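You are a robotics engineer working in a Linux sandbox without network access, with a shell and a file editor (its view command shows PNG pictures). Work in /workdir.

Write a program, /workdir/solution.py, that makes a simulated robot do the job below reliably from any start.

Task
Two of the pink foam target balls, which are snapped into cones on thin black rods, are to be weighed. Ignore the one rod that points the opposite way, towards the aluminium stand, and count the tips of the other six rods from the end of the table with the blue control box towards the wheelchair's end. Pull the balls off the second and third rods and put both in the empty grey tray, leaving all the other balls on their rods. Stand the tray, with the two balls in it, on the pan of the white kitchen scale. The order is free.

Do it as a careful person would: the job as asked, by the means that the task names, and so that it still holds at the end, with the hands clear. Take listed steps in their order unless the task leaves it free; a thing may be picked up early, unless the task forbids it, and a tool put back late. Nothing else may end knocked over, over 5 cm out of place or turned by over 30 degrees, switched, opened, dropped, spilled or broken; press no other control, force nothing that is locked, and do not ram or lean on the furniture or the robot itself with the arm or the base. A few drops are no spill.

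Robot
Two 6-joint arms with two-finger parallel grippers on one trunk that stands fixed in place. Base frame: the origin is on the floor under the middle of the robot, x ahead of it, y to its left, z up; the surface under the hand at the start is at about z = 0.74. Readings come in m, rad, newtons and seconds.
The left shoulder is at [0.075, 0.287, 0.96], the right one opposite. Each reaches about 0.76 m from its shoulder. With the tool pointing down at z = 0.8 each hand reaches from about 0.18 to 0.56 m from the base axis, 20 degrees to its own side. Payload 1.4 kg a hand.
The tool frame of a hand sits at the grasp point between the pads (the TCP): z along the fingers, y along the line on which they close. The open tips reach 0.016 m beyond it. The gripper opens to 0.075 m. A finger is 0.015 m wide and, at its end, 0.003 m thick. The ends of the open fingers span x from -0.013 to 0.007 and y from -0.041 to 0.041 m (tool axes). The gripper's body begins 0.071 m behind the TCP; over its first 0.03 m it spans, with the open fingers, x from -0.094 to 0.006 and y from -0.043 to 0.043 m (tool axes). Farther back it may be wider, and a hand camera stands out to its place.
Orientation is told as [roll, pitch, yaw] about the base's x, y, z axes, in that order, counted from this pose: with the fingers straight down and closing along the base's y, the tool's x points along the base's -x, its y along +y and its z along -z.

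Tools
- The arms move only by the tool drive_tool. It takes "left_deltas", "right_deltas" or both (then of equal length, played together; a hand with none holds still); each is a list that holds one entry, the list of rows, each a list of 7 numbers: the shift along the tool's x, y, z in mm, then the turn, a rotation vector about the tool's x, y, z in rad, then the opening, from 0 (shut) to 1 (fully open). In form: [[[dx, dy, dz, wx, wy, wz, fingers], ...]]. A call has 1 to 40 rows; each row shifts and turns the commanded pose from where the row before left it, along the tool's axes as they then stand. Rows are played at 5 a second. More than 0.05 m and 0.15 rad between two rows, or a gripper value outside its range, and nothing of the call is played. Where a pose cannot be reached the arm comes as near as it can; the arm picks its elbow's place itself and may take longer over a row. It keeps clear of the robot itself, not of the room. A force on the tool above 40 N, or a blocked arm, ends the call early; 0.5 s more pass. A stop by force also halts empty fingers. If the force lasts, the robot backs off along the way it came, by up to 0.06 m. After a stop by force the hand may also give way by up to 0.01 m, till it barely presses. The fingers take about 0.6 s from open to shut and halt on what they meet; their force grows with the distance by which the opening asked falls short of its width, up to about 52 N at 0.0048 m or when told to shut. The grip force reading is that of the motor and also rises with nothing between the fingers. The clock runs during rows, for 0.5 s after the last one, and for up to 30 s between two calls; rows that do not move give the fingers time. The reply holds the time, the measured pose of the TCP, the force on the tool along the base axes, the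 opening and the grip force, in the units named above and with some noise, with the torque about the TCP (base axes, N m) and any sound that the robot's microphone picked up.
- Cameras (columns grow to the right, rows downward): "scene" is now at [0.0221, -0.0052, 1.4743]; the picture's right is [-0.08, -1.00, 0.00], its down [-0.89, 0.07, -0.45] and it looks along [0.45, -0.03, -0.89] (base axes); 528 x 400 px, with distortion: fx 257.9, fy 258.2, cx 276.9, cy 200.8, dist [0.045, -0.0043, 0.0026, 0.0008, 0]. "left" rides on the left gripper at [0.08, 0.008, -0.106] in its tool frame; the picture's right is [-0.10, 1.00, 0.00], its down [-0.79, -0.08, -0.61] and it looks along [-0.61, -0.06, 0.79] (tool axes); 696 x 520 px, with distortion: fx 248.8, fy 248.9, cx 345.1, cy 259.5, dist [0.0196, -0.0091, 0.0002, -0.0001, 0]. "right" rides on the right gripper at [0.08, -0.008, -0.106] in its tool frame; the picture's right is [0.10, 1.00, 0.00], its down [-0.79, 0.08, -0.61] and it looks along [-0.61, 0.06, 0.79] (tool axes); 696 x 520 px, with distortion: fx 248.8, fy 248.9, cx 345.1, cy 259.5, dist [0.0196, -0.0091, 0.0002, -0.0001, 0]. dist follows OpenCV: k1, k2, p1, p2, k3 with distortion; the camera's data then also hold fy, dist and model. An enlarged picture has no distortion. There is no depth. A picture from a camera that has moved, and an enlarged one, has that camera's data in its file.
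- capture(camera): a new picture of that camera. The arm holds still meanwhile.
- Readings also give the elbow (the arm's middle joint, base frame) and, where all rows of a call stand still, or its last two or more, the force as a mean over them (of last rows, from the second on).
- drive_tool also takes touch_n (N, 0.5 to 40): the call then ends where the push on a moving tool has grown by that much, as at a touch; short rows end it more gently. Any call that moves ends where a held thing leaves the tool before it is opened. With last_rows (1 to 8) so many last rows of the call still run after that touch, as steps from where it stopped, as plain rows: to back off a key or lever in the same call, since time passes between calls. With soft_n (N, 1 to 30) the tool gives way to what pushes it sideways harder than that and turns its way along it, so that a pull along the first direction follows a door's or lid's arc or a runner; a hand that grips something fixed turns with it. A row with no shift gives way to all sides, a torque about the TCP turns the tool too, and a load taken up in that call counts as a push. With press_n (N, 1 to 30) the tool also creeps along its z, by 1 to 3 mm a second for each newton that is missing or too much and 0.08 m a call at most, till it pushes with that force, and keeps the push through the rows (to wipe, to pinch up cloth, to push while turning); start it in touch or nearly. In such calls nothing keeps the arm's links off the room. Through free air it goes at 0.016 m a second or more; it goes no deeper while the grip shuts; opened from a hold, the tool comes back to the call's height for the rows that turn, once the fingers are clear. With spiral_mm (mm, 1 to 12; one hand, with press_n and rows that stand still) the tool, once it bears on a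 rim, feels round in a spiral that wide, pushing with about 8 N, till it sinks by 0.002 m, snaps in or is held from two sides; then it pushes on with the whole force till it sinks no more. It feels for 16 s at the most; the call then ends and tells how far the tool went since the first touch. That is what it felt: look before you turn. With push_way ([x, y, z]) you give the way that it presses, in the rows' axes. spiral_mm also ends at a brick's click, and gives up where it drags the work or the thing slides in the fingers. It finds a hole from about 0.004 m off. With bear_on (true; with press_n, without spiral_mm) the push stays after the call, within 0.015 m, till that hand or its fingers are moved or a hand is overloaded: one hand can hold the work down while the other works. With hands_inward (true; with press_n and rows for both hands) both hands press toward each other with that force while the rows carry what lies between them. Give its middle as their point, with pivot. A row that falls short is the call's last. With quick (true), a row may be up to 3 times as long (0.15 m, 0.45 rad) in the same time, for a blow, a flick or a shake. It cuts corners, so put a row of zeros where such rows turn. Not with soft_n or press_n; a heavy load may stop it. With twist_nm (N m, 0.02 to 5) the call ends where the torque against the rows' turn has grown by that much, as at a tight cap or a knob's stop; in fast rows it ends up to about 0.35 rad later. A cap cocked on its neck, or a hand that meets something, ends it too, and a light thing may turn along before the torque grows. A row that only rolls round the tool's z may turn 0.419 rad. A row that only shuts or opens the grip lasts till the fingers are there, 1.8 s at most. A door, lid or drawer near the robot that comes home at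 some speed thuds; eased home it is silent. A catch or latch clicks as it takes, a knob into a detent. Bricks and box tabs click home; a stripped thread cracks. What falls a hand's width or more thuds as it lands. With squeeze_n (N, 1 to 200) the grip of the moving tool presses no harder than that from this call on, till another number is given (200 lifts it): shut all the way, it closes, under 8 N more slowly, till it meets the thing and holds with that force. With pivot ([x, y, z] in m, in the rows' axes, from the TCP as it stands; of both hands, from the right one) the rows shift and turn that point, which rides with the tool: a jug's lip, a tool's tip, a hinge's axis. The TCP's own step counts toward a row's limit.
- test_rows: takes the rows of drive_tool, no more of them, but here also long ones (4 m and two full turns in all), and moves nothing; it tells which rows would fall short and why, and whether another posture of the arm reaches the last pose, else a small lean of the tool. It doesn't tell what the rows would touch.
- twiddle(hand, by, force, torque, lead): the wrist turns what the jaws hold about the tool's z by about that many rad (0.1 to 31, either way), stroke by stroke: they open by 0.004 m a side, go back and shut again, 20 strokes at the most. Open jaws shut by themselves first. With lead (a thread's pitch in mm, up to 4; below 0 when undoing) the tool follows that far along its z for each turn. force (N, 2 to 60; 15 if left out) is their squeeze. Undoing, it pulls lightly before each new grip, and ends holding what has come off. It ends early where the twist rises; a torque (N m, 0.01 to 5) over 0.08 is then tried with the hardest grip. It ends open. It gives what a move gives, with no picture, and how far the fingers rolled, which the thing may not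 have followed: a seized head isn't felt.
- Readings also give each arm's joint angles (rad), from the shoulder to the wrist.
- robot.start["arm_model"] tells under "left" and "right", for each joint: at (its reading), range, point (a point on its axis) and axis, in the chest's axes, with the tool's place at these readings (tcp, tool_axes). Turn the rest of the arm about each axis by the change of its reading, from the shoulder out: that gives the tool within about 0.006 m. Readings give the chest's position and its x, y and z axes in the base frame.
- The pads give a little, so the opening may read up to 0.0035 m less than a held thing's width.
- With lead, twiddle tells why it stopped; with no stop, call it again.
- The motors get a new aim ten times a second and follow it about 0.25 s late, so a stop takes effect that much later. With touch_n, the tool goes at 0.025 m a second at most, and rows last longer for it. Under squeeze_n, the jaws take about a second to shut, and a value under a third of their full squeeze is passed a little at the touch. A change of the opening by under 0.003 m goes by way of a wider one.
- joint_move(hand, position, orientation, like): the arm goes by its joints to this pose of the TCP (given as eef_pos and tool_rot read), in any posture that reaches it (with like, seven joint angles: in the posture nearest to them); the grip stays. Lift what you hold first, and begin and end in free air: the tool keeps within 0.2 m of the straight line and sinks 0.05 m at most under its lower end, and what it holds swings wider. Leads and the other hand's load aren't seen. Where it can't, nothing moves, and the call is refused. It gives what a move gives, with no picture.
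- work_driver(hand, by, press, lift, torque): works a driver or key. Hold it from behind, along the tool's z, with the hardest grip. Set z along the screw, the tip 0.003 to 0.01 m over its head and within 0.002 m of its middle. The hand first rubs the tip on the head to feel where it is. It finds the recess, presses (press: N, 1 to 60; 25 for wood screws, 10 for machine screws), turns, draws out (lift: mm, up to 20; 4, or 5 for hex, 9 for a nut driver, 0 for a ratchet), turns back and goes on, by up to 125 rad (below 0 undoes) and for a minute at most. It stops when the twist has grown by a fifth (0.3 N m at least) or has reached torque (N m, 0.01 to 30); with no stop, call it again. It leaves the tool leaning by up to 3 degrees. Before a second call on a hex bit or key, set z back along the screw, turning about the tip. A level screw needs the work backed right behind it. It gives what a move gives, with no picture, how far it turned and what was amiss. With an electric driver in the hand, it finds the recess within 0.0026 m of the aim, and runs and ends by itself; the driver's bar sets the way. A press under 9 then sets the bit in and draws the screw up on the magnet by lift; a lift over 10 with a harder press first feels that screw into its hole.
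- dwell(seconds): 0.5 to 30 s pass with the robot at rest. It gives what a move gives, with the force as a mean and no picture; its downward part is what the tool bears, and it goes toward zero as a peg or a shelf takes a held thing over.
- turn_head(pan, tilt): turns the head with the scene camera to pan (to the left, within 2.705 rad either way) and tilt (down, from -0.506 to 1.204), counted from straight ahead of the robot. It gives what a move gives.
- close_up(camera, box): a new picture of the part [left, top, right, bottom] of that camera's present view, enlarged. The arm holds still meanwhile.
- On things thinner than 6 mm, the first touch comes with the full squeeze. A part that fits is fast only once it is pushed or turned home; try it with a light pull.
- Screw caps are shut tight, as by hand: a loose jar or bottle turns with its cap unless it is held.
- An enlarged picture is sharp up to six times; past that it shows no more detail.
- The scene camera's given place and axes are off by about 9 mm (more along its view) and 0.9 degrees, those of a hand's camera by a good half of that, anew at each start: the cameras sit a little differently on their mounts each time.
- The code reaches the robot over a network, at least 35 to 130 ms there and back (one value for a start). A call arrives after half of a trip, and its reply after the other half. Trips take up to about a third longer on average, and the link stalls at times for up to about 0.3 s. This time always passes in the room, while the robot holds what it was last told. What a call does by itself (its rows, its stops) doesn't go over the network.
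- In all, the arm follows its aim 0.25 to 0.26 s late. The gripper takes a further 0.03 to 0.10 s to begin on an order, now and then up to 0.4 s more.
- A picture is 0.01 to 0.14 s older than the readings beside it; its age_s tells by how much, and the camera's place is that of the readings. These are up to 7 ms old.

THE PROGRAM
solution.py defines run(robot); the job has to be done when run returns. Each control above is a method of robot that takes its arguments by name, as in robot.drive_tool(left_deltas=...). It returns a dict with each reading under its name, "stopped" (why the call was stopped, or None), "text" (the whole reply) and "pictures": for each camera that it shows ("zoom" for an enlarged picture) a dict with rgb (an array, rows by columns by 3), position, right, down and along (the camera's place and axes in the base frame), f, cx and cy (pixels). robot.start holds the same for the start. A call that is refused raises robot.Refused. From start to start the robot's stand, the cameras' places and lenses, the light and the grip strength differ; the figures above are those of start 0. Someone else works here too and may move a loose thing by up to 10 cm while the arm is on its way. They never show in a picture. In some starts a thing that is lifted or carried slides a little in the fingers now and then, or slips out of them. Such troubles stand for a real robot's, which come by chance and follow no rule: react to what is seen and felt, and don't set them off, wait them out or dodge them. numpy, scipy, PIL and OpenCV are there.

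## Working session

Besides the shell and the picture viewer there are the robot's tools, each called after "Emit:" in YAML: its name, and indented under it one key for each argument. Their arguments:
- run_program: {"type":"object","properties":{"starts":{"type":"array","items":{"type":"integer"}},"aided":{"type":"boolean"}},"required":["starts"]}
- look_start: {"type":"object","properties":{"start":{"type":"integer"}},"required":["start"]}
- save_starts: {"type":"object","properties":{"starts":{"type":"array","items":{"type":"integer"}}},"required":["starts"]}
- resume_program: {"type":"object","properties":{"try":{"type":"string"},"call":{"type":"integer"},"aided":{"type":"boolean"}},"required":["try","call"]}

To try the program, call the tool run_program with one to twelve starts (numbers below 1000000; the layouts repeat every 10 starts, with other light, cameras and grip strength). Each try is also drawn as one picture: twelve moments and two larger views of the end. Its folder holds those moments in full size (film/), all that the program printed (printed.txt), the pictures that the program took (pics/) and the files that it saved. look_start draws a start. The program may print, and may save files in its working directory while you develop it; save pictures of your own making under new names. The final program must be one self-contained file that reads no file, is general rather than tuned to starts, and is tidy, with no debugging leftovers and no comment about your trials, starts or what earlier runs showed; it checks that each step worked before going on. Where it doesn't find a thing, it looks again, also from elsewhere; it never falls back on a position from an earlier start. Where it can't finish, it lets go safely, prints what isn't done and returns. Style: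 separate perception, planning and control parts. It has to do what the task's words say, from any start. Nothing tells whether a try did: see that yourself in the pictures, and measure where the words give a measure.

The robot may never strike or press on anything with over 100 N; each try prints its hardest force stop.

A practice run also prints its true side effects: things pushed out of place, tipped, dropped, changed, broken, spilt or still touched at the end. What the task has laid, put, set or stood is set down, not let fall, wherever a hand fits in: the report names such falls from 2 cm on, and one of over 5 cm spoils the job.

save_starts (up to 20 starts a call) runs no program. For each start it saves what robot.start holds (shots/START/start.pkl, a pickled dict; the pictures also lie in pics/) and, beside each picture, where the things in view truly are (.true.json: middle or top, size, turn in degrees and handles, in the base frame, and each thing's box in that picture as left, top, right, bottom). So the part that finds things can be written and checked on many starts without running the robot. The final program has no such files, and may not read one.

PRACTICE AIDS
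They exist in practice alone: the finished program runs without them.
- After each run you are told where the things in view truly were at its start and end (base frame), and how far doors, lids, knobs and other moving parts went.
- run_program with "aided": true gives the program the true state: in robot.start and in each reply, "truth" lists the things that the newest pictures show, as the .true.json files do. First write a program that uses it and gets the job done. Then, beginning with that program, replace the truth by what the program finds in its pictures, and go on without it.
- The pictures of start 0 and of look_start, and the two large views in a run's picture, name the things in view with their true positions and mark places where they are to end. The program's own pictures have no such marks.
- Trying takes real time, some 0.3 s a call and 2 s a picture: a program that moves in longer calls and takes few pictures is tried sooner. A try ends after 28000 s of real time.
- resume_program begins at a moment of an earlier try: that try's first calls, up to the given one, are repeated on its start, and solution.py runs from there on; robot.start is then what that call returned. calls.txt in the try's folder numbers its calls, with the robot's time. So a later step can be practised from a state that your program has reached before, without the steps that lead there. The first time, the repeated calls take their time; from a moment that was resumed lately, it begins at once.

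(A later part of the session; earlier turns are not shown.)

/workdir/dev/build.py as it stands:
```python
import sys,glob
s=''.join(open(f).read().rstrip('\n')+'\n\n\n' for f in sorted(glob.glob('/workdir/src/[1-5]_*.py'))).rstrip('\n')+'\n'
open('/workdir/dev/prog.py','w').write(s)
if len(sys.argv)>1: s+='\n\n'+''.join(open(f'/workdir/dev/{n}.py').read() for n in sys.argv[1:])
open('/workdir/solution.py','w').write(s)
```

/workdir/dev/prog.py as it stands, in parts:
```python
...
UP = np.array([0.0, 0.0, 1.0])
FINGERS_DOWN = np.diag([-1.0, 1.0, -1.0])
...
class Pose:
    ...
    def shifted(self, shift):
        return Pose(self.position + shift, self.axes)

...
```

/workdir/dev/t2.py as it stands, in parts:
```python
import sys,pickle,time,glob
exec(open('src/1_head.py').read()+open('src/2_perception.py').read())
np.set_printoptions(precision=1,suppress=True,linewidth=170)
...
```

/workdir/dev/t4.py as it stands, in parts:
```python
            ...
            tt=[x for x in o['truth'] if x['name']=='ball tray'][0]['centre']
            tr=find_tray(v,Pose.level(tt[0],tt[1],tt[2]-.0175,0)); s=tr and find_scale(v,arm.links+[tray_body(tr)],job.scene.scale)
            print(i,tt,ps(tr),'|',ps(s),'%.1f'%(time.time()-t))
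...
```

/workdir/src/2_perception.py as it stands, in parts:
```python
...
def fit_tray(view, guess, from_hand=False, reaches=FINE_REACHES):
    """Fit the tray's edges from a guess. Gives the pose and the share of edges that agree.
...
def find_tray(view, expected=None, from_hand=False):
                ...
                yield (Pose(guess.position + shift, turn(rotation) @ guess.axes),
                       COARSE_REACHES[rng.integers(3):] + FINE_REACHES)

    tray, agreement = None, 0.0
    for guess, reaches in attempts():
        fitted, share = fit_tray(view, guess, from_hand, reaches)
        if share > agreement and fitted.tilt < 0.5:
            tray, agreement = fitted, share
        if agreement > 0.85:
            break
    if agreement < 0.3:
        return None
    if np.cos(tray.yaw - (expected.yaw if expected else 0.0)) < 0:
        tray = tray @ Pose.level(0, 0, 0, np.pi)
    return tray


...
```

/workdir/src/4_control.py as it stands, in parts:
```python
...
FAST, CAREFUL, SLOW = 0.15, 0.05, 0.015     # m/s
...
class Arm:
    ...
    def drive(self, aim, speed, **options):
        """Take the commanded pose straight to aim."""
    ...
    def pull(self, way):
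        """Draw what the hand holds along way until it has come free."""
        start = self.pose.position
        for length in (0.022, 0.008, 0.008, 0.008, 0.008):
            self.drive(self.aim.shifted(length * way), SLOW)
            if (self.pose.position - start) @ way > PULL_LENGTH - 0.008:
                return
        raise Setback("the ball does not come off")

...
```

View /workdir/view/a.png

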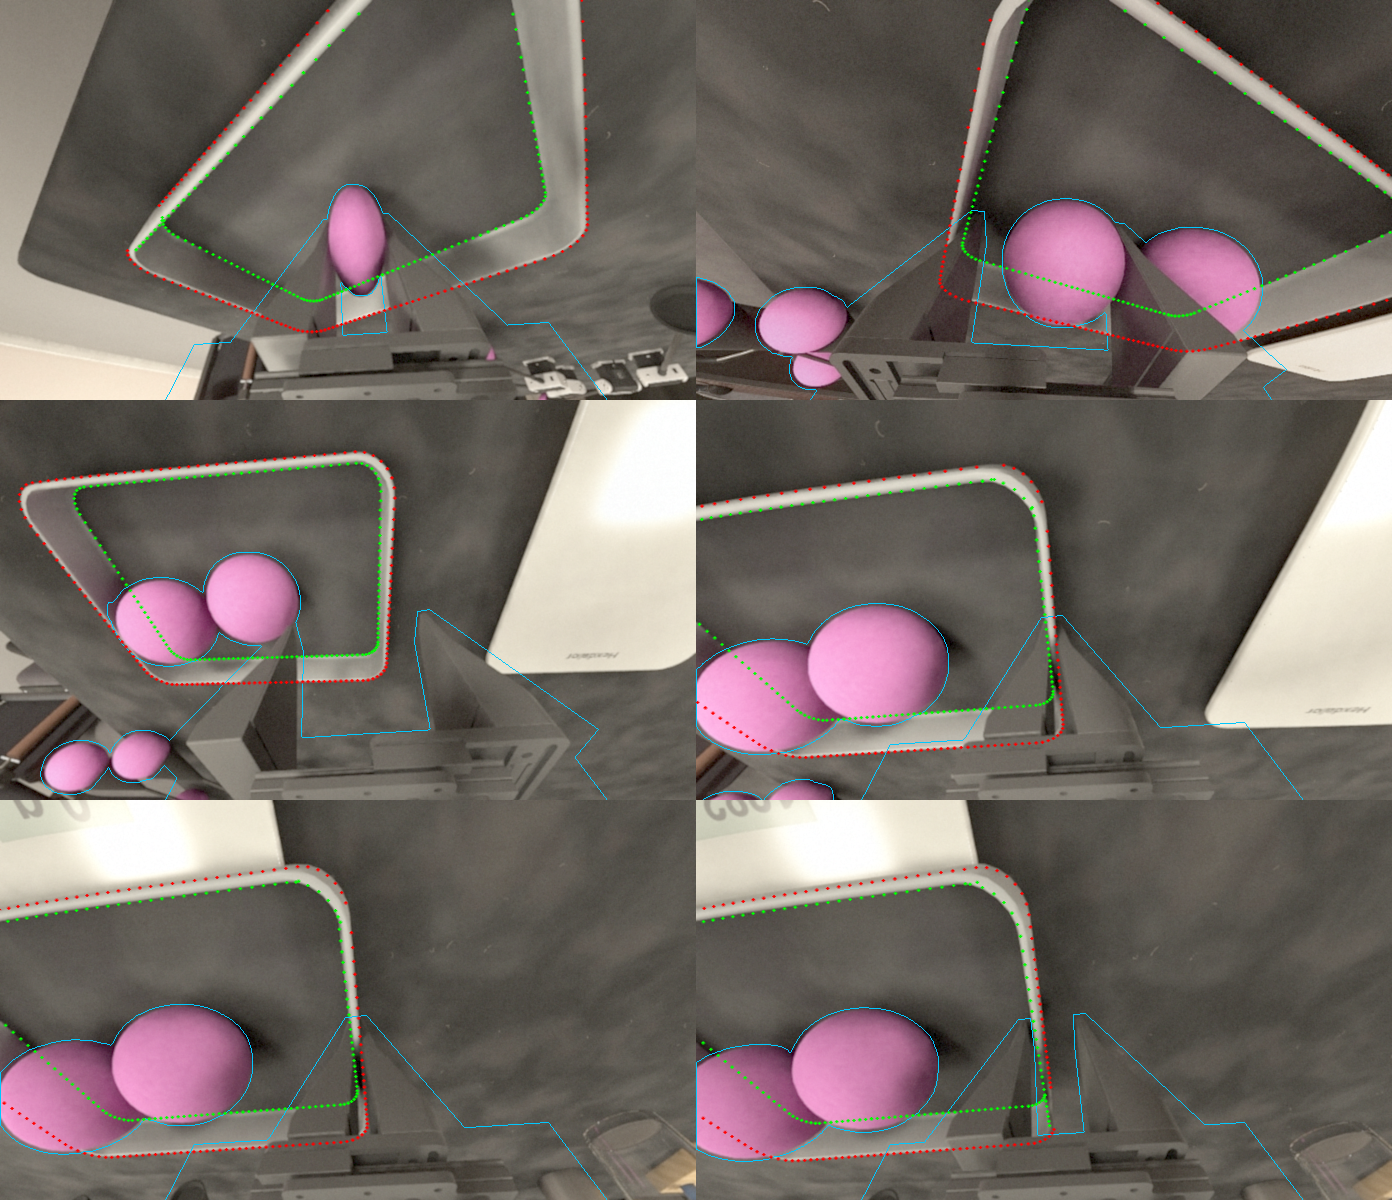

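```bash
cd /workdir; df -h . | tail -1; python - <<'E'
s=open('src/2_perception.py').read()
s=s.replace("if agreement > 0.85:","if agreement > 0.88:").replace("    if agreement < 0.3:\n","    if agreement < (0.72 if from_hand else 0.5):\n")
open('src/2_perception.py','w').write(s)
E
cat > dev/trace.py <<'E'
import pickle as _pk, traceback as _tb
np.set_printoptions(precision=1, suppress=True, linewidth=220)
_LOG = []
def _say(*a):
    with open('say.txt', 'a') as f: print(*a, file=f)
def _f(p):
    if isinstance(p, Pose):
        if p.axes[2, 2] > 0: return f"{p.position*1000} yaw {np.degrees(p.yaw):.1f} tilt {np.degrees(p.tilt):.1f}"
        return f"{p.position*1000} rpy {np.degrees(Rotation.from_matrix(p.axes@FINGERS_DOWN).as_euler('xyz'))}"
    if isinstance(p, np.ndarray): return str(p*1000) if p.ndim == 1 else 'M'
    if isinstance(p, (list, tuple)): return '(' + ', '.join(_f(x) for x in p) + ')'
    if isinstance(p, float): return f'{p:.3f}'
    return str(p)[:60]
class _Spy:
    def __init__(s, r):
        s._r = r; s.start = r.start; s.Refused = r.Refused; _LOG.append(('start', {}, r.start)); s.known = {}
    def __getattr__(s, name):
        def call(**k):
            o = getattr(s._r, name)(**k); _LOG.append((name, k, o)); n = len(_LOG) - 1
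            if name == 'drive_tool':
                h = 'left' if 'left_deltas' in k else 'right'
                _say(f"#{n} t={o['time']} {h[0]} {np.array(o[h+'_eef_pos'])*1000} rot {np.degrees(o[h+'_tool_rot'])} F {np.array(o[h+'_ft_force'])} w {o[h+'_width']*1000:.1f} g {o[h+'_grip_force']}", o['stopped'] or '', o.get('heard', ''))
            elif name != 'turn_head':
                out = []
                for t in o.get('truth', []):
                    c = t.get('centre')
                    if t['name'] in ('ball tray', 'kitchen scale', 'foam ball') and c:
                        key = (t['name'], tuple(c), t.get('yaw') if t['name'] != 'foam ball' else 0, t.get('tilt') if t['name'] != 'foam ball' else 0)
                        if key not in s.known: s.known[key] = 1; out.append(key)
                _say(f"#{n} {name} {k['camera']}", out or '')
            return o
        return call
def _wrap(name, owner=None):
    fn = getattr(owner, name) if owner else globals()[name]
    def w(*a, **k):
        try: r = fn(*a, **k)
        except Exception as e:
            _say('   !', name, repr(e)); raise
        if name == 'find_tray' and r: _say('   find_tray', _f(r), 'agree %.2f' % fit_tray(a[0], r, k.get('from_hand', False), (0.003,))[1])
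        elif name == 'find_scene': _say('   scene', r and (_f(r.tray), _f(r.scale), _f(r.balls), len(r.balls_in_tray), r.tray_on_pan))
        elif name == 'measure_eye': _say('   eye', _f(a[1].eye))
        else: _say('  ', name, _f(r))
        return r
    if owner: setattr(owner, name, staticmethod(w) if name == 'sight_ball' else w)
    else: globals()[name] = w
for _n in ('find_tray', 'find_scale', 'plan_pick', 'plan_release', 'plan_pinch', 'find_rod_heading'): _wrap(_n)
for _n in ('find_scene', 'sight_ball', 'measure_eye', 'fetch_ball', 'stand_tray_on_scale'): _wrap(_n, Job)
for _n in ('grip', 'pull', 'lift', 'lower', 'release', 'home_in', 'put_back'): _wrap(_n, Arm)
_run = run
def run(robot):
    try: _run(_Spy(robot))
    finally: _pk.dump(_LOG, open('log.pkl', 'wb'))
E
python dev/build.py trace; python -c "import solution"; sed -i 's/find_scale(v,arm.links+\[tray_body(tr)\]/(v.hide(arm.links) or find_scale)(v,[tr]/' dev/t4.py; python dev/t4.py | head -13
```

```text
/dev/vda        252G  1.7G   80G   3% /
[(array([746.8, 190.4, 772. ]), None), (array([579.9,  73.5, 772. ]), np.float64(0.06632251157580159)), (array([ 612.9, -118. ,  772. ]), np.float64(0.25481807079119184)), (array([ 566.6, -313. ,  772. ]), None), (array([ 757.6, -338.3,  772. ]), None), (array([ 582.3, -409. ,  772. ]), None)]
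[ 352.7 -108.8  740. ] yaw 0.2 tilt 0.0 [330.6 191.4 758. ] yaw 0.6 tilt 0.0 6 2
left head 4 lean 0.55 0.08s slack 0.037 rel [-26.7  42.4  36.7] head -54 lean 0.15 0.060 lift 0.048
right head 15 lean 0.55 0.09s slack 0.033 rel [ 22.2 -40.9  36.7] head 18 lean 0.15 0.163 lift 0.048
left [ -3. 108.  30.] head 0 lean -0.00
31 [0.35, -0.13, 0.757] [ 354.4 -111.8  739.5] yaw 0.2 tilt 0.0 | [331.2 190.9 758. ] yaw 0.5 tilt 0.0 1.2
50 [0.35, -0.13, 0.757] [ 354.3 -111.2  739.5] yaw 0.3 tilt 0.0 | None 1.8
100 [0.35, -0.13, 0.757] [ 354.4 -110.7  739.5] yaw 0.2 tilt 0.0 | [332.  192.3 758. ] yaw 0.7 tilt 0.0 1.5
119 [0.35, -0.13, 0.757] [ 354.4 -110.7  739.5] yaw 0.2 tilt 0.0 | [332.6 192.6 758. ] yaw 0.4 tilt 0.0 2.0
137 [0.346, -0.118, 0.757] [350.8 -99.  739.5] yaw -0.1 tilt 0.0 | [332.  192.3 758. ] yaw 0.7 tilt 0.0 1.4
153 [0.344, -0.127, 0.788] [ 348.3 -108.7  770.5] yaw 1.8 tilt 0.0 | [330.9 190.6 758. ] yaw -0.0 tilt 0.0 1.7
156 [0.353, 0.173, 0.798] [356.  196.3 780.5] yaw 1.4 tilt 0.0 | [330.8 191.6 758. ] yaw 0.3 tilt 0.0 1.8
172 [0.355, 0.167, 0.775] [358.4 190.7 757.5] yaw 2.4 tilt 0.0 | [331.1 191.8 758. ] yaw 0.3 tilt 0.0 1.8
```

Emit:
run_program:
  starts: [0,1,2]
  aided: true

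```text
start 0: the program crashed; ended at 113 s after 104 calls; force stops 0; side effects: ball tray is still touched; picture: runs/006_start0/film.png
truly, at the start (base frame, m): fifth target rod middle [0.617, -0.127, 0.774], turned to 0.0 degrees (shut 0.0, open 8.0); second target rod middle [0.602, 0.054, 0.774], turned to 0.0 degrees (shut 0.0, open 8.0); ball tray middle [0.3, -0.13, 0.757], turned 0.0 degrees; kitchen scale pan top [0.298, 0.17, 0.758], turned -90.0 degrees; kitchen scale tare button middle [0.194, 0.115, 0.759], slid to -0.0 (shut 0.0, open 0.002); kitchen scale middle [0.28, 0.17, 0.749], turned -90.0 degrees; foam ball middle [0.558, -0.142, 0.773], turned -75.0 degrees; foam ball middle [0.515, -0.338, 0.77], turned -53.0 degrees; foam ball middle [0.526, 0.049, 0.772], turned -87.0 degrees; fourth target rod middle [0.597, -0.277, 0.772], turned to 0.0 degrees (shut 0.0, open 8.0); foam ball middle [0.52, -0.427, 0.783], turned -57.0 degrees; sixth target rod middle [0.597, -0.377, 0.783], turned to 0.0 degrees (shut 0.0, open 8.0)
truly, at the end (base frame, m): fifth target rod middle [0.617, -0.127, 0.775], turned to 0.0 degrees (shut 0.0, open 8.0); second target rod middle [0.602, 0.054, 0.772], turned to 0.0 degrees (shut 0.0, open 8.0); ball tray middle [0.3, -0.135, 0.788], turned 0.0 degrees; kitchen scale pan top [0.298, 0.17, 0.758], turned -90.0 degrees; foam ball middle [0.271, -0.175, 0.808], turned -61.0 degrees; foam ball middle [0.297, -0.092, 0.804], turned -153.0 degrees; foam ball middle [0.515, -0.338, 0.77], turned -53.0 degrees; foam ball middle [0.52, -0.427, 0.783], turned -57.0 degrees; fourth target rod middle [0.597, -0.277, 0.772], turned to 0.0 degrees (shut 0.0, open 8.0); sixth target rod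 middle [0.597, -0.377, 0.783], turned to 0.0 degrees (shut 0.0, open 8.0); kitchen scale middle [0.28, 0.17, 0.749], turned -90.0 degrees; tumbler middle [0.495, 0.58, 0.786], turned -90.0 degrees; kitchen scale tare button middle [0.194, 0.115, 0.759], slid to -0.0 (shut 0.0, open 0.002); lid middle [0.63, 0.58, 0.9], turned -60.0 degrees; foam ball middle [0.7, -0.363, 0.774], turned -77.0 degrees
truly, parts that move: fifth target rod turns from 0 (shut) to 8 (open) degrees: 0 at the start, 0 to 0.5 on the way, 0 at the end; second target rod turns from 0 (shut) to 8 (open) degrees: 0 at the start, 0 to 0 on the way, 0 at the end; kitchen scale tare button slides from 0 (shut) to 2 (open) mm: -0 at the start, -0 to -0 on the way, -0 at the end; fourth target rod turns from 0 (shut) to 8 (open) degrees: 0 at the start, 0 to 0 on the way, 0 at the end; sixth target rod turns from 0 (shut) to 8 (open) degrees: 0 at the start, 0 to 0 on the way, 0 at the end; first target rod turns from 0 (shut) to 8 (open) degrees: -0 at the start, -0 to -0 on the way, -0 at the end; fifth servo bracket turns from -1 (shut) to 90 (open) degrees: -1.4 at the start, -1.4 to -1.3 on the way, -1.3 at the end; second servo bracket turns from -1 (shut) to 90 (open) degrees: -1.2 at the start, -1.5 to -1.2 on the way, -1.5 at the end
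Traceback (most recent call last):
  File "solution.py", line 1418, in run
    try: _run(_Spy(robot))
         ~~~~^^^^^^^^^^^^^
  File "solution.py", line 1364, in run
    undone = Job(robot).run()
  File "solution.py", line 1164, in run
    if round_number == ROUNDS or not self.take_next_step():
                                     ~~~~~~~~~~~~~~~~~~~^^
  File "solution.py", line 1177, in take_next_step
    self.stand_tray_on_scale()
    ~~~~~~~~~~~~~~~~~~~~~~~~^^
  File "solution.py", line 1403, in w
    try: r = fn(*a, **k)
             ~~^^^^^^^^^
  File "solution.py", line 1326, in stand_tray_on_scale
    tray = self.carry_over_pan(arm, held, height_error)
  File "solution.py", line 1342, in carry_over_pan
    if norm(box_distance(held.inverse().position, TRAY_HALF)) > 0.01 or tray.tilt > 0.3:
       ~~~~^^^^^^^^^^^^^^^^^^^^^^^^^^^^^^^^^^^^^^^^^^^^^^^^^^
  File "solution.py", line 66, in norm
    return np.linalg.norm(v, axis=-1)
           ~~~~~~~~~~~~~~^^^^^^^^^^^^
numpy.exceptions.AxisError: axis -1 is out of bounds for array of dimension 0

start 1: the program crashed; ended at 127 s after 120 calls; force stops 0; side effects: ball tray is still touched; picture: runs/006_start1/film.png
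truly, at the start (base frame, m): fifth target rod middle [0.667, -0.127, 0.774], turned to 0.0 degrees (shut 0.0, open 8.0); second target rod middle [0.652, 0.054, 0.774], turned to 0.0 degrees (shut 0.0, open 8.0); ball tray middle [0.35, -0.13, 0.757], turned 0.0 degrees; kitchen scale pan top [0.348, 0.17, 0.758], turned -90.0 degrees; kitchen scale tare button middle [0.244, 0.115, 0.759], slid to -0.0 (shut 0.0, open 0.002); kitchen scale middle [0.33, 0.17, 0.749], turned -90.0 degrees; foam ball middle [0.57, -0.427, 0.783], turned -57.0 degrees; foam ball middle [0.576, 0.049, 0.772], turned -87.0 degrees; foam ball middle [0.565, -0.338, 0.77], turned -53.0 degrees; sixth target rod middle [0.647, -0.377, 0.783], turned to 0.0 degrees (shut 0.0, open 8.0)
truly, at the end (base frame, m): fifth target rod middle [0.667, -0.127, 0.774], turned to 0.0 degrees (shut 0.0, open 8.0); second target rod middle [0.652, 0.053, 0.773], turned to -0.0 degrees (shut 0.0, open 8.0); ball tray middle [0.35, -0.127, 0.787], turned 0.0 degrees; kitchen scale pan top [0.348, 0.17, 0.758], turned -90.0 degrees; foam ball middle [0.322, -0.087, 0.806], turned -148.0 degrees; foam ball middle [0.376, -0.168, 0.805], turned -66.0 degrees; kitchen scale tare button middle [0.244, 0.115, 0.759], slid to -0.0 (shut 0.0, open 0.002); kitchen scale middle [0.33, 0.17, 0.749], turned -90.0 degrees; foam ball middle [0.57, -0.427, 0.783], turned -57.0 degrees; foam ball middle [0.565, -0.338, 0.77], turned -53.0 degrees; fourth target rod middle [0.647, -0.277, 0.772], turned to 0.0 degrees (shut 0.0, open 8.0); foam ball middle [0.741, 0.163, 0.772], turned -83.0 degrees
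truly, parts that move: fifth target rod turns from 0 (shut) to 8 (open) degrees: 0 at the start, -0.4 to 0 on the way, 0 at the end; second target rod turns from 0 (shut) to 8 (open) degrees: 0 at the start, 0 to 0 on the way, -0 at the end; kitchen scale tare button slides from 0 (shut) to 2 (open) mm: -0 at the start, -0 to -0 on the way, -0 at the end; sixth target rod turns from 0 (shut) to 8 (open) degrees: 0 at the start, 0 to 0 on the way, 0 at the end; first target rod turns from 0 (shut) to 8 (open) degrees: -0 at the start, -0 to -0 on the way, -0 at the end; fourth target rod turns from 0 (shut) to 8 (open) degrees: 0 at the start, 0 to 0 on the way, 0 at the end; fifth servo bracket turns from -1 (shut) to 90 (open) degrees: -1.4 at the start, -1.5 to -1.4 on the way, -1.4 at the end; second servo bracket turns from -1 (shut) to 90 (open) degrees: -1.2 at the start, -1.5 to -1.2 on the way, -1.3 at the end
Traceback (most recent call last):
  File "solution.py", line 1418, in run
    try: _run(_Spy(robot))
         ~~~~^^^^^^^^^^^^^
  File "solution.py", line 1364, in run
    undone = Job(robot).run()
  File "solution.py", line 1164, in run
    if round_number == ROUNDS or not self.take_next_step():
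                                     ~~~~~~~~~~~~~~~~~~~^^
  File "solution.py", line 1177, in take_next_step
    self.stand_tray_on_scale()
    ~~~~~~~~~~~~~~~~~~~~~~~~^^
  File "solution.py", line 1403, in w
    try: r = fn(*a, **k)
             ~~^^^^^^^^^
  File "solution.py", line 1326, in stand_tray_on_scale
    tray = self.carry_over_pan(arm, held, height_error)
  File "solution.py", line 1342, in carry_over_pan
    if norm(box_distance(held.inverse().position, TRAY_HALF)) > 0.01 or tray.tilt > 0.3:
       ~~~~^^^^^^^^^^^^^^^^^^^^^^^^^^^^^^^^^^^^^^^^^^^^^^^^^^
  File "solution.py", line 66, in norm
    return np.linalg.norm(v, axis=-1)
           ~~~~~~~~~~~~~~^^^^^^^^^^^^
numpy.exceptions.AxisError: axis -1 is out of bounds for array of dimension 0

start 2: the program crashed; ended at 125 s after 109 calls; force stops 0; side effects: ball tray is still touched; picture: runs/006_start2/film.png
truly, at the start (base frame, m): fifth target rod middle [0.617, -0.077, 0.774], turned to 0.0 degrees (shut 0.0, open 8.0); second target rod middle [0.602, 0.104, 0.774], turned to 0.0 degrees (shut 0.0, open 8.0); ball tray middle [0.3, -0.08, 0.757], turned 0.0 degrees; kitchen scale pan top [0.298, 0.22, 0.758], turned -90.0 degrees; kitchen scale middle [0.28, 0.22, 0.749], turned -90.0 degrees; kitchen scale tare button middle [0.194, 0.165, 0.759], slid to -0.0 (shut 0.0, open 0.002); foam ball middle [0.526, 0.099, 0.772], turned -87.0 degrees; foam ball middle [0.558, -0.092, 0.773], turned -75.0 degrees; foam ball middle [0.515, -0.288, 0.77], turned -53.0 degrees; fourth target rod middle [0.597, -0.227, 0.772], turned to 0.0 degrees (shut 0.0, open 8.0); foam ball middle [0.691, 0.213, 0.772], turned -83.0 degrees; foam ball middle [0.52, -0.377, 0.783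], turned -57.0 degrees; sixth target rod middle [0.597, -0.327, 0.783], turned to 0.0 degrees (shut 0.0, open 8.0); first target rod middle [0.751, 0.22, 0.774], turned to -0.0 degrees (shut 0.0, open 8.0)
truly, at the end (base frame, m): fifth target rod middle [0.617, -0.077, 0.774], turned to 0.0 degrees (shut 0.0, open 8.0); second target rod middle [0.602, 0.104, 0.773], turned to 0.0 degrees (shut 0.0, open 8.0); ball tray middle [0.299, -0.084, 0.789], turned 0.0 degrees; kitchen scale pan top [0.298, 0.22, 0.758], turned -90.0 degrees; foam ball middle [0.274, -0.124, 0.809], turned -55.0 degrees; foam ball middle [0.295, -0.041, 0.806], turned -149.0 degrees; foam ball middle [0.515, -0.288, 0.77], turned -53.0 degrees; foam ball middle [0.52, -0.377, 0.783], turned -57.0 degrees; fourth target rod middle [0.597, -0.227, 0.772], turned to 0.0 degrees (shut 0.0, open 8.0); kitchen scale middle [0.28, 0.22, 0.749], turned -90.0 degrees; sixth target rod middle [0.597, -0.327, 0.783], turned to 0.0 degrees (shut 0.0, open 8.0); kitchen scale tare button middle [0.194, 0.165, 0.759], slid to -0.0 (shut 0.0, open 0.002); tumbler middle [0.495, 0.63, 0.786], turned -90.0 degrees; foam ball middle [0.7, -0.313, 0.774], turned -77.0 degrees; lid middle [0.63, 0.63, 0.9], turned -60.0 degrees
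truly, parts that move: fifth target rod turns from 0 (shut) to 8 (open) degrees: 0 at the start, 0 to 0.6 on the way, 0 at the end; second target rod turns from 0 (shut) to 8 (open) degrees: 0 at the start, -0.3 to 0 on the way, 0 at the end; kitchen scale tare button slides from 0 (shut) to 2 (open) mm: -0 at the start, -0 to -0 on the way, -0 at the end; fourth target rod turns from 0 (shut) to 8 (open) degrees: 0 at the start, 0 to 0 on the way, 0 at the end; sixth target rod turns from 0 (shut) to 8 (open) degrees: 0 at the start, 0 to 0 on the way, 0 at the end; first target rod turns from 0 (shut) to 8 (open) degrees: -0 at the start, -0 to -0 on the way, -0 at the end; fifth servo bracket turns from -1 (shut) to 90 (open) degrees: -1.4 at the start, -1.9 to -1.4 on the way, -1.6 at the end; second servo bracket turns from -1 (shut) to 90 (open) degrees: -1.2 at the start, -1.4 to -1.2 on the way, -1.3 at the end
Traceback (most recent call last):
  File "solution.py", line 1418, in run
    try: _run(_Spy(robot))
         ~~~~^^^^^^^^^^^^^
  File "solution.py", line 1364, in run
    undone = Job(robot).run()
  File "solution.py", line 1164, in run
    if round_number == ROUNDS or not self.take_next_step():
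                                     ~~~~~~~~~~~~~~~~~~~^^
  File "solution.py", line 1177, in take_next_step
    self.stand_tray_on_scale()
    ~~~~~~~~~~~~~~~~~~~~~~~~^^
  File "solution.py", line 1403, in w
    try: r = fn(*a, **k)
             ~~^^^^^^^^^
  File "solution.py", line 1326, in stand_tray_on_scale
    tray = self.carry_over_pan(arm, held, height_error)
  File "solution.py", line 1342, in carry_over_pan
    if norm(box_distance(held.inverse().position, TRAY_HALF)) > 0.01 or tray.tilt > 0.3:
       ~~~~^^^^^^^^^^^^^^^^^^^^^^^^^^^^^^^^^^^^^^^^^^^^^^^^^^
  File "solution.py", line 66, in norm
    return np.linalg.norm(v, axis=-1)
           ~~~~~~~~~~~~~~^^^^^^^^^^^^
numpy.exceptions.AxisError: axis -1 is out of bounds for array of dimension 0
```

```bash
cd /workdir; sed -i 's/if norm(box_distance(held.inverse().position, TRAY_HALF)) > 0.01/if abs(box_distance(held.inverse().position, TRAY_HALF)) > 0.01/' src/5_job.py; sed -e 's/ F \[[^]]*\]//; s/ g [0-9.]*//; s/  */ /g' runs/006_start1/say.txt | awk 'NR>=22 && NR<=68 || NR>=138' | cut -c1-150
```

```text
#16 capture left 
#17 close_up left 
 eye [ 77. 1.1 -113.8]
#18 t=17.2 l [524.9 34.1 795.4] rot [ 0.8 -30.7 3. ] w 75.1 
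#19 t=18.7 l [539.2 61.7 798.8] rot [ 0.6 -31.1 3.4] w 75.1 
#20 capture left 
 sight_ball [579.6 56.1 761.6]
#21 t=19.8 l [541.6 57.1 811.2] rot [ 0.6 -31. 3.1] w 75.1 
#22 capture left 
 sight_ball [578.3 53.5 762.5]
#23 t=21.3 l [560. 51.3 797.6] rot [ -0.3 -32.2 3.9] w 75.1 
#24 t=22.1 l [563.7 50.5 794.2] rot [ -0.7 -32.4 3.6] w 75.1 
#25 t=22.9 l [562.6 51. 789.9] rot [ -0.5 -32.2 3.6] w 75.1 
#26 t=23.6 l [559.6 52.5 784.6] rot [ 0. -31.3 3.2] w 75.1 
#27 capture left 
 sight_ball [581.1 55.4 762.9]
#28 t=25.2 l [575.8 56.9 761.2] rot [ 0.3 -30.9 3.4] w 75.1 
#29 t=25.9 l [580.1 54.2 762. ] rot [ -0.2 -31.9 3.4] w 75.1 
#30 capture left 
 sight_ball [582.7 54.1 764.1]
 home_in None
#31 t=29.9 l [579.7 54.5 760.9] rot [ -0.2 -31.6 3.4] w 29.7 
#32 t=30.6 l [579.7 54.5 760.8] rot [ -0.2 -31.5 3.4] w 27.5 
#33 t=31.4 l [579.7 54.6 760.8] rot [ -0.2 -31.5 3.4] w 27.5 
 grip None
#34 t=33.7 l [561.5 57.9 751.5] rot [ 0.4 -31.9 2.9] w 27.5 pop
#35 t=34.9 l [551.2 55.8 752. ] rot [ 0.5 -31.3 2.9] w 27.5 
 pull None
 plan_release [326.4 -66.9 776.7] rpy [ 0. -8.6 -54.4]
#36 t=36.7 l [545.5 59. 798.7] rot [ 1.3 -30.2 2.5] w 27.5 
#37 t=37.5 l [549.6 56.4 808. ] rot [ 0.6 -31.1 2.9] w 27.5 
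 lift None
#38 t=39.2 l [508.3 28.7 812.1] rot [ 2.2 -27.5 -8.6] w 27.5 
#39 t=41.0 l [461.8 7.4 809.6] rot [ 3.4 -22.1 -21. ] w 27.5 
#40 t=42.9 l [416.1 -18.3 808.6] rot [ 3. -17.5 -32.3] w 27.5 
#41 t=44.6 l [370.6 -40. 811.9] rot [ 2. -12.7 -43.3] w 27.5 
#42 t=46.4 l [327.6 -68. 817.7] rot [ 0.4 -9.5 -54.5] w 27.5 
#43 t=47.2 l [326. -68.4 812.1] rot [ -0.1 -8.8 -54.5] w 27.5 
#44 capture left [('foam ball', (0.322, -0.078, 0.815), 0, 0)]
 find_tray [ 349.9 -116.8 736.8] yaw -1.2 tilt 4.0 agree 0.98
 plan_release [327.7 -77.5 777.3] rpy [ -0. -8.6 -55.1]
#45 t=48.4 l [328. -78.5 821.4] rot [ -0.3 -4.7 -55.2] w 27.5 
#46 capture left [('foam ball', (0.324, -0.088, 0.823), 0, 0)]
 find_tray [ 352.8 -120.6 741.9] yaw -1.4 tilt 0.1 agree 1.00
#47 t=50.1 l [329.1 -81.7 781.9] rot [ -0.3 -5.2 -55.3] w 27.5 
#48 t=50.8 l [326. -79.1 778.3] rot [ -0.9 -4.6 -55.2] w 27.5 
#49 capture left [('foam ball', (0.322, -0.089, 0.78), 0, 0)]
#97 capture right [('foam ball', (0.376, -0.171, 0.777), 0, 0)]
 find_tray [ 350.2 -132.6 737.5] yaw -4.5 tilt 0.3 agree 1.00
 home_in None
#98 t=103.5 r [ 368.2 -176.8 775.4] rot [ 4.3 -5.7 29.6] w 72.2 
 release None
 fetch_ball None
#99 t=104.7 r [ 364.7 -178.2 816.4] rot [ 4.5 -4.8 29.6] w 72.2 
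#100 t=105.9 r [ 366.8 -176.7 866.3] rot [ 4.4 -5.1 29.7] w 72.2 
#101 t=108.6 r [ 249.7 -417.4 999.3] rot [ 4.1 3. -1. ] w 75.1 
#103 capture scene [('foam ball', (0.375, -0.17, 0.776), 0, 0)]
#104 close_up scene 
 find_tray [ 353.4 -109.5 740. ] yaw 0.2 tilt 0.0 agree 0.96
 find_scale [330.5 191.2 758. ] yaw 0.5 tilt 0.0
 scene ('[ 353.4 -109.5 740. ] yaw 0.2 tilt 0.0', '[330.5 191.2 758. ] yaw 0.5 tilt 0.0', '([324.2 -69.2 775.1], [ 378.6 -150.3 775.1], [ 565.9 -313.4
 plan_pinch (left, [350. -1.5 770. ] rpy [-0. 0. 0.2])
#105 t=115.8 l [347.5 1. 870.4] rot [-0.6 4. 0. ] w 30.1 
#106 t=117.2 l [352. -3.7 846.4] rot [-0.8 3.8 0.4] w 30.1 
#107 capture left 
 find_tray [ 350.4 -118.2 736.4] yaw -1.3 tilt 2.8 agree 0.99
 plan_pinch (left, [347.5 -14.9 771.6] rpy [ 0. -0. -1.3])
#108 t=118.3 l [345.8 -13.4 840.5] rot [ 1.4 3.7 -1. ] w 30.1 
#109 capture left 
 find_tray [ 348. -122. 741.] yaw -1.4 tilt 0.2 agree 0.99
#110 t=119.9 l [349.4 -15.9 806.9] rot [ 1.5 3. -1.1] w 30.1 
#111 t=120.6 l [348.2 -14. 803.2] rot [ 1.9 3.1 -1.2] w 30.1 
#112 capture left 
 find_tray [ 347.5 -122.2 740.8] yaw -1.5 tilt 0.2 agree 1.00
#113 t=122.2 l [350.3 -15.6 772.6] rot [ 1.9 2.9 -1.2] w 30.1 
#114 t=123.0 l [347.2 -14. 768.7] rot [ 2.2 3.2 -1.3] w 30.1 
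#115 capture left 
 find_tray [ 347.9 -122.7 742.1] yaw -1.6 tilt 0.3 agree 0.99
 home_in None
#116 t=124.1 l [347.1 -13.9 768.1] rot [ 2.1 3.2 -1.2] w 2.5 
#117 t=124.9 l [347.1 -13.9 768.1] rot [ 2.1 3.2 -1.2] w 2.5 
 grip None
#118 t=126.3 l [338.7 -3.7 786.2] rot [ 4.6 5. -1.2] w 2.5 
#119 t=127.3 l [347.3 -11.6 801.5] rot [ 3.2 3.5 -1.3] w 2.5 
 lift None
#120 capture left [('ball tray', (0.35, -0.127, 0.787), 0.0, 2), ('foam ball', (0.322, -0.087, 0.806), 0, 0), ('foam ball', (0.376, -0.168, 0.805), 0,
 find_tray [ 348.8 -119.4 773.5] yaw -1.1 tilt 1.5 agree 1.00
 ! stand_tray_on_scale AxisError(-1, 0, None)
```

```bash
cd /workdir; python - <<'E'
s=open('src/4_control.py').read()
s=s.replace('''        """Draw what the hand holds along way until it has come free."""''','''        """Draw a ball along way until it has come free, aiming high against the arm's sag."""''')
s=s.replace("self.drive(self.aim.shifted(length * way), SLOW)","self.drive(self.aim.shifted(length * (way + 0.25 * UP)), SLOW)")
open('src/4_control.py','w').write(s)
E
cat > dev/ev.py <<'E'
# summary of dev runs: python dev/ev.py 007
import sys,glob,pickle,re,numpy as np
for d in sorted(glob.glob(f'runs/{sys.argv[1]}_start*')):
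    pr=open(d+'/printed.txt').read().strip().replace('\n',' | ')[:400]
    s=open(d+'/say.txt').read()
    ag=[float(x) for x in re.findall(r'agree ([\d.]+)',s)]
    print(d[5:],'minagree',min(ag),'trayNone',s.count('find_tray None'),'scaleNone',s.count('find_scale None'),'|',pr)
E
python dev/build.py trace
```

```text
(no output)
```

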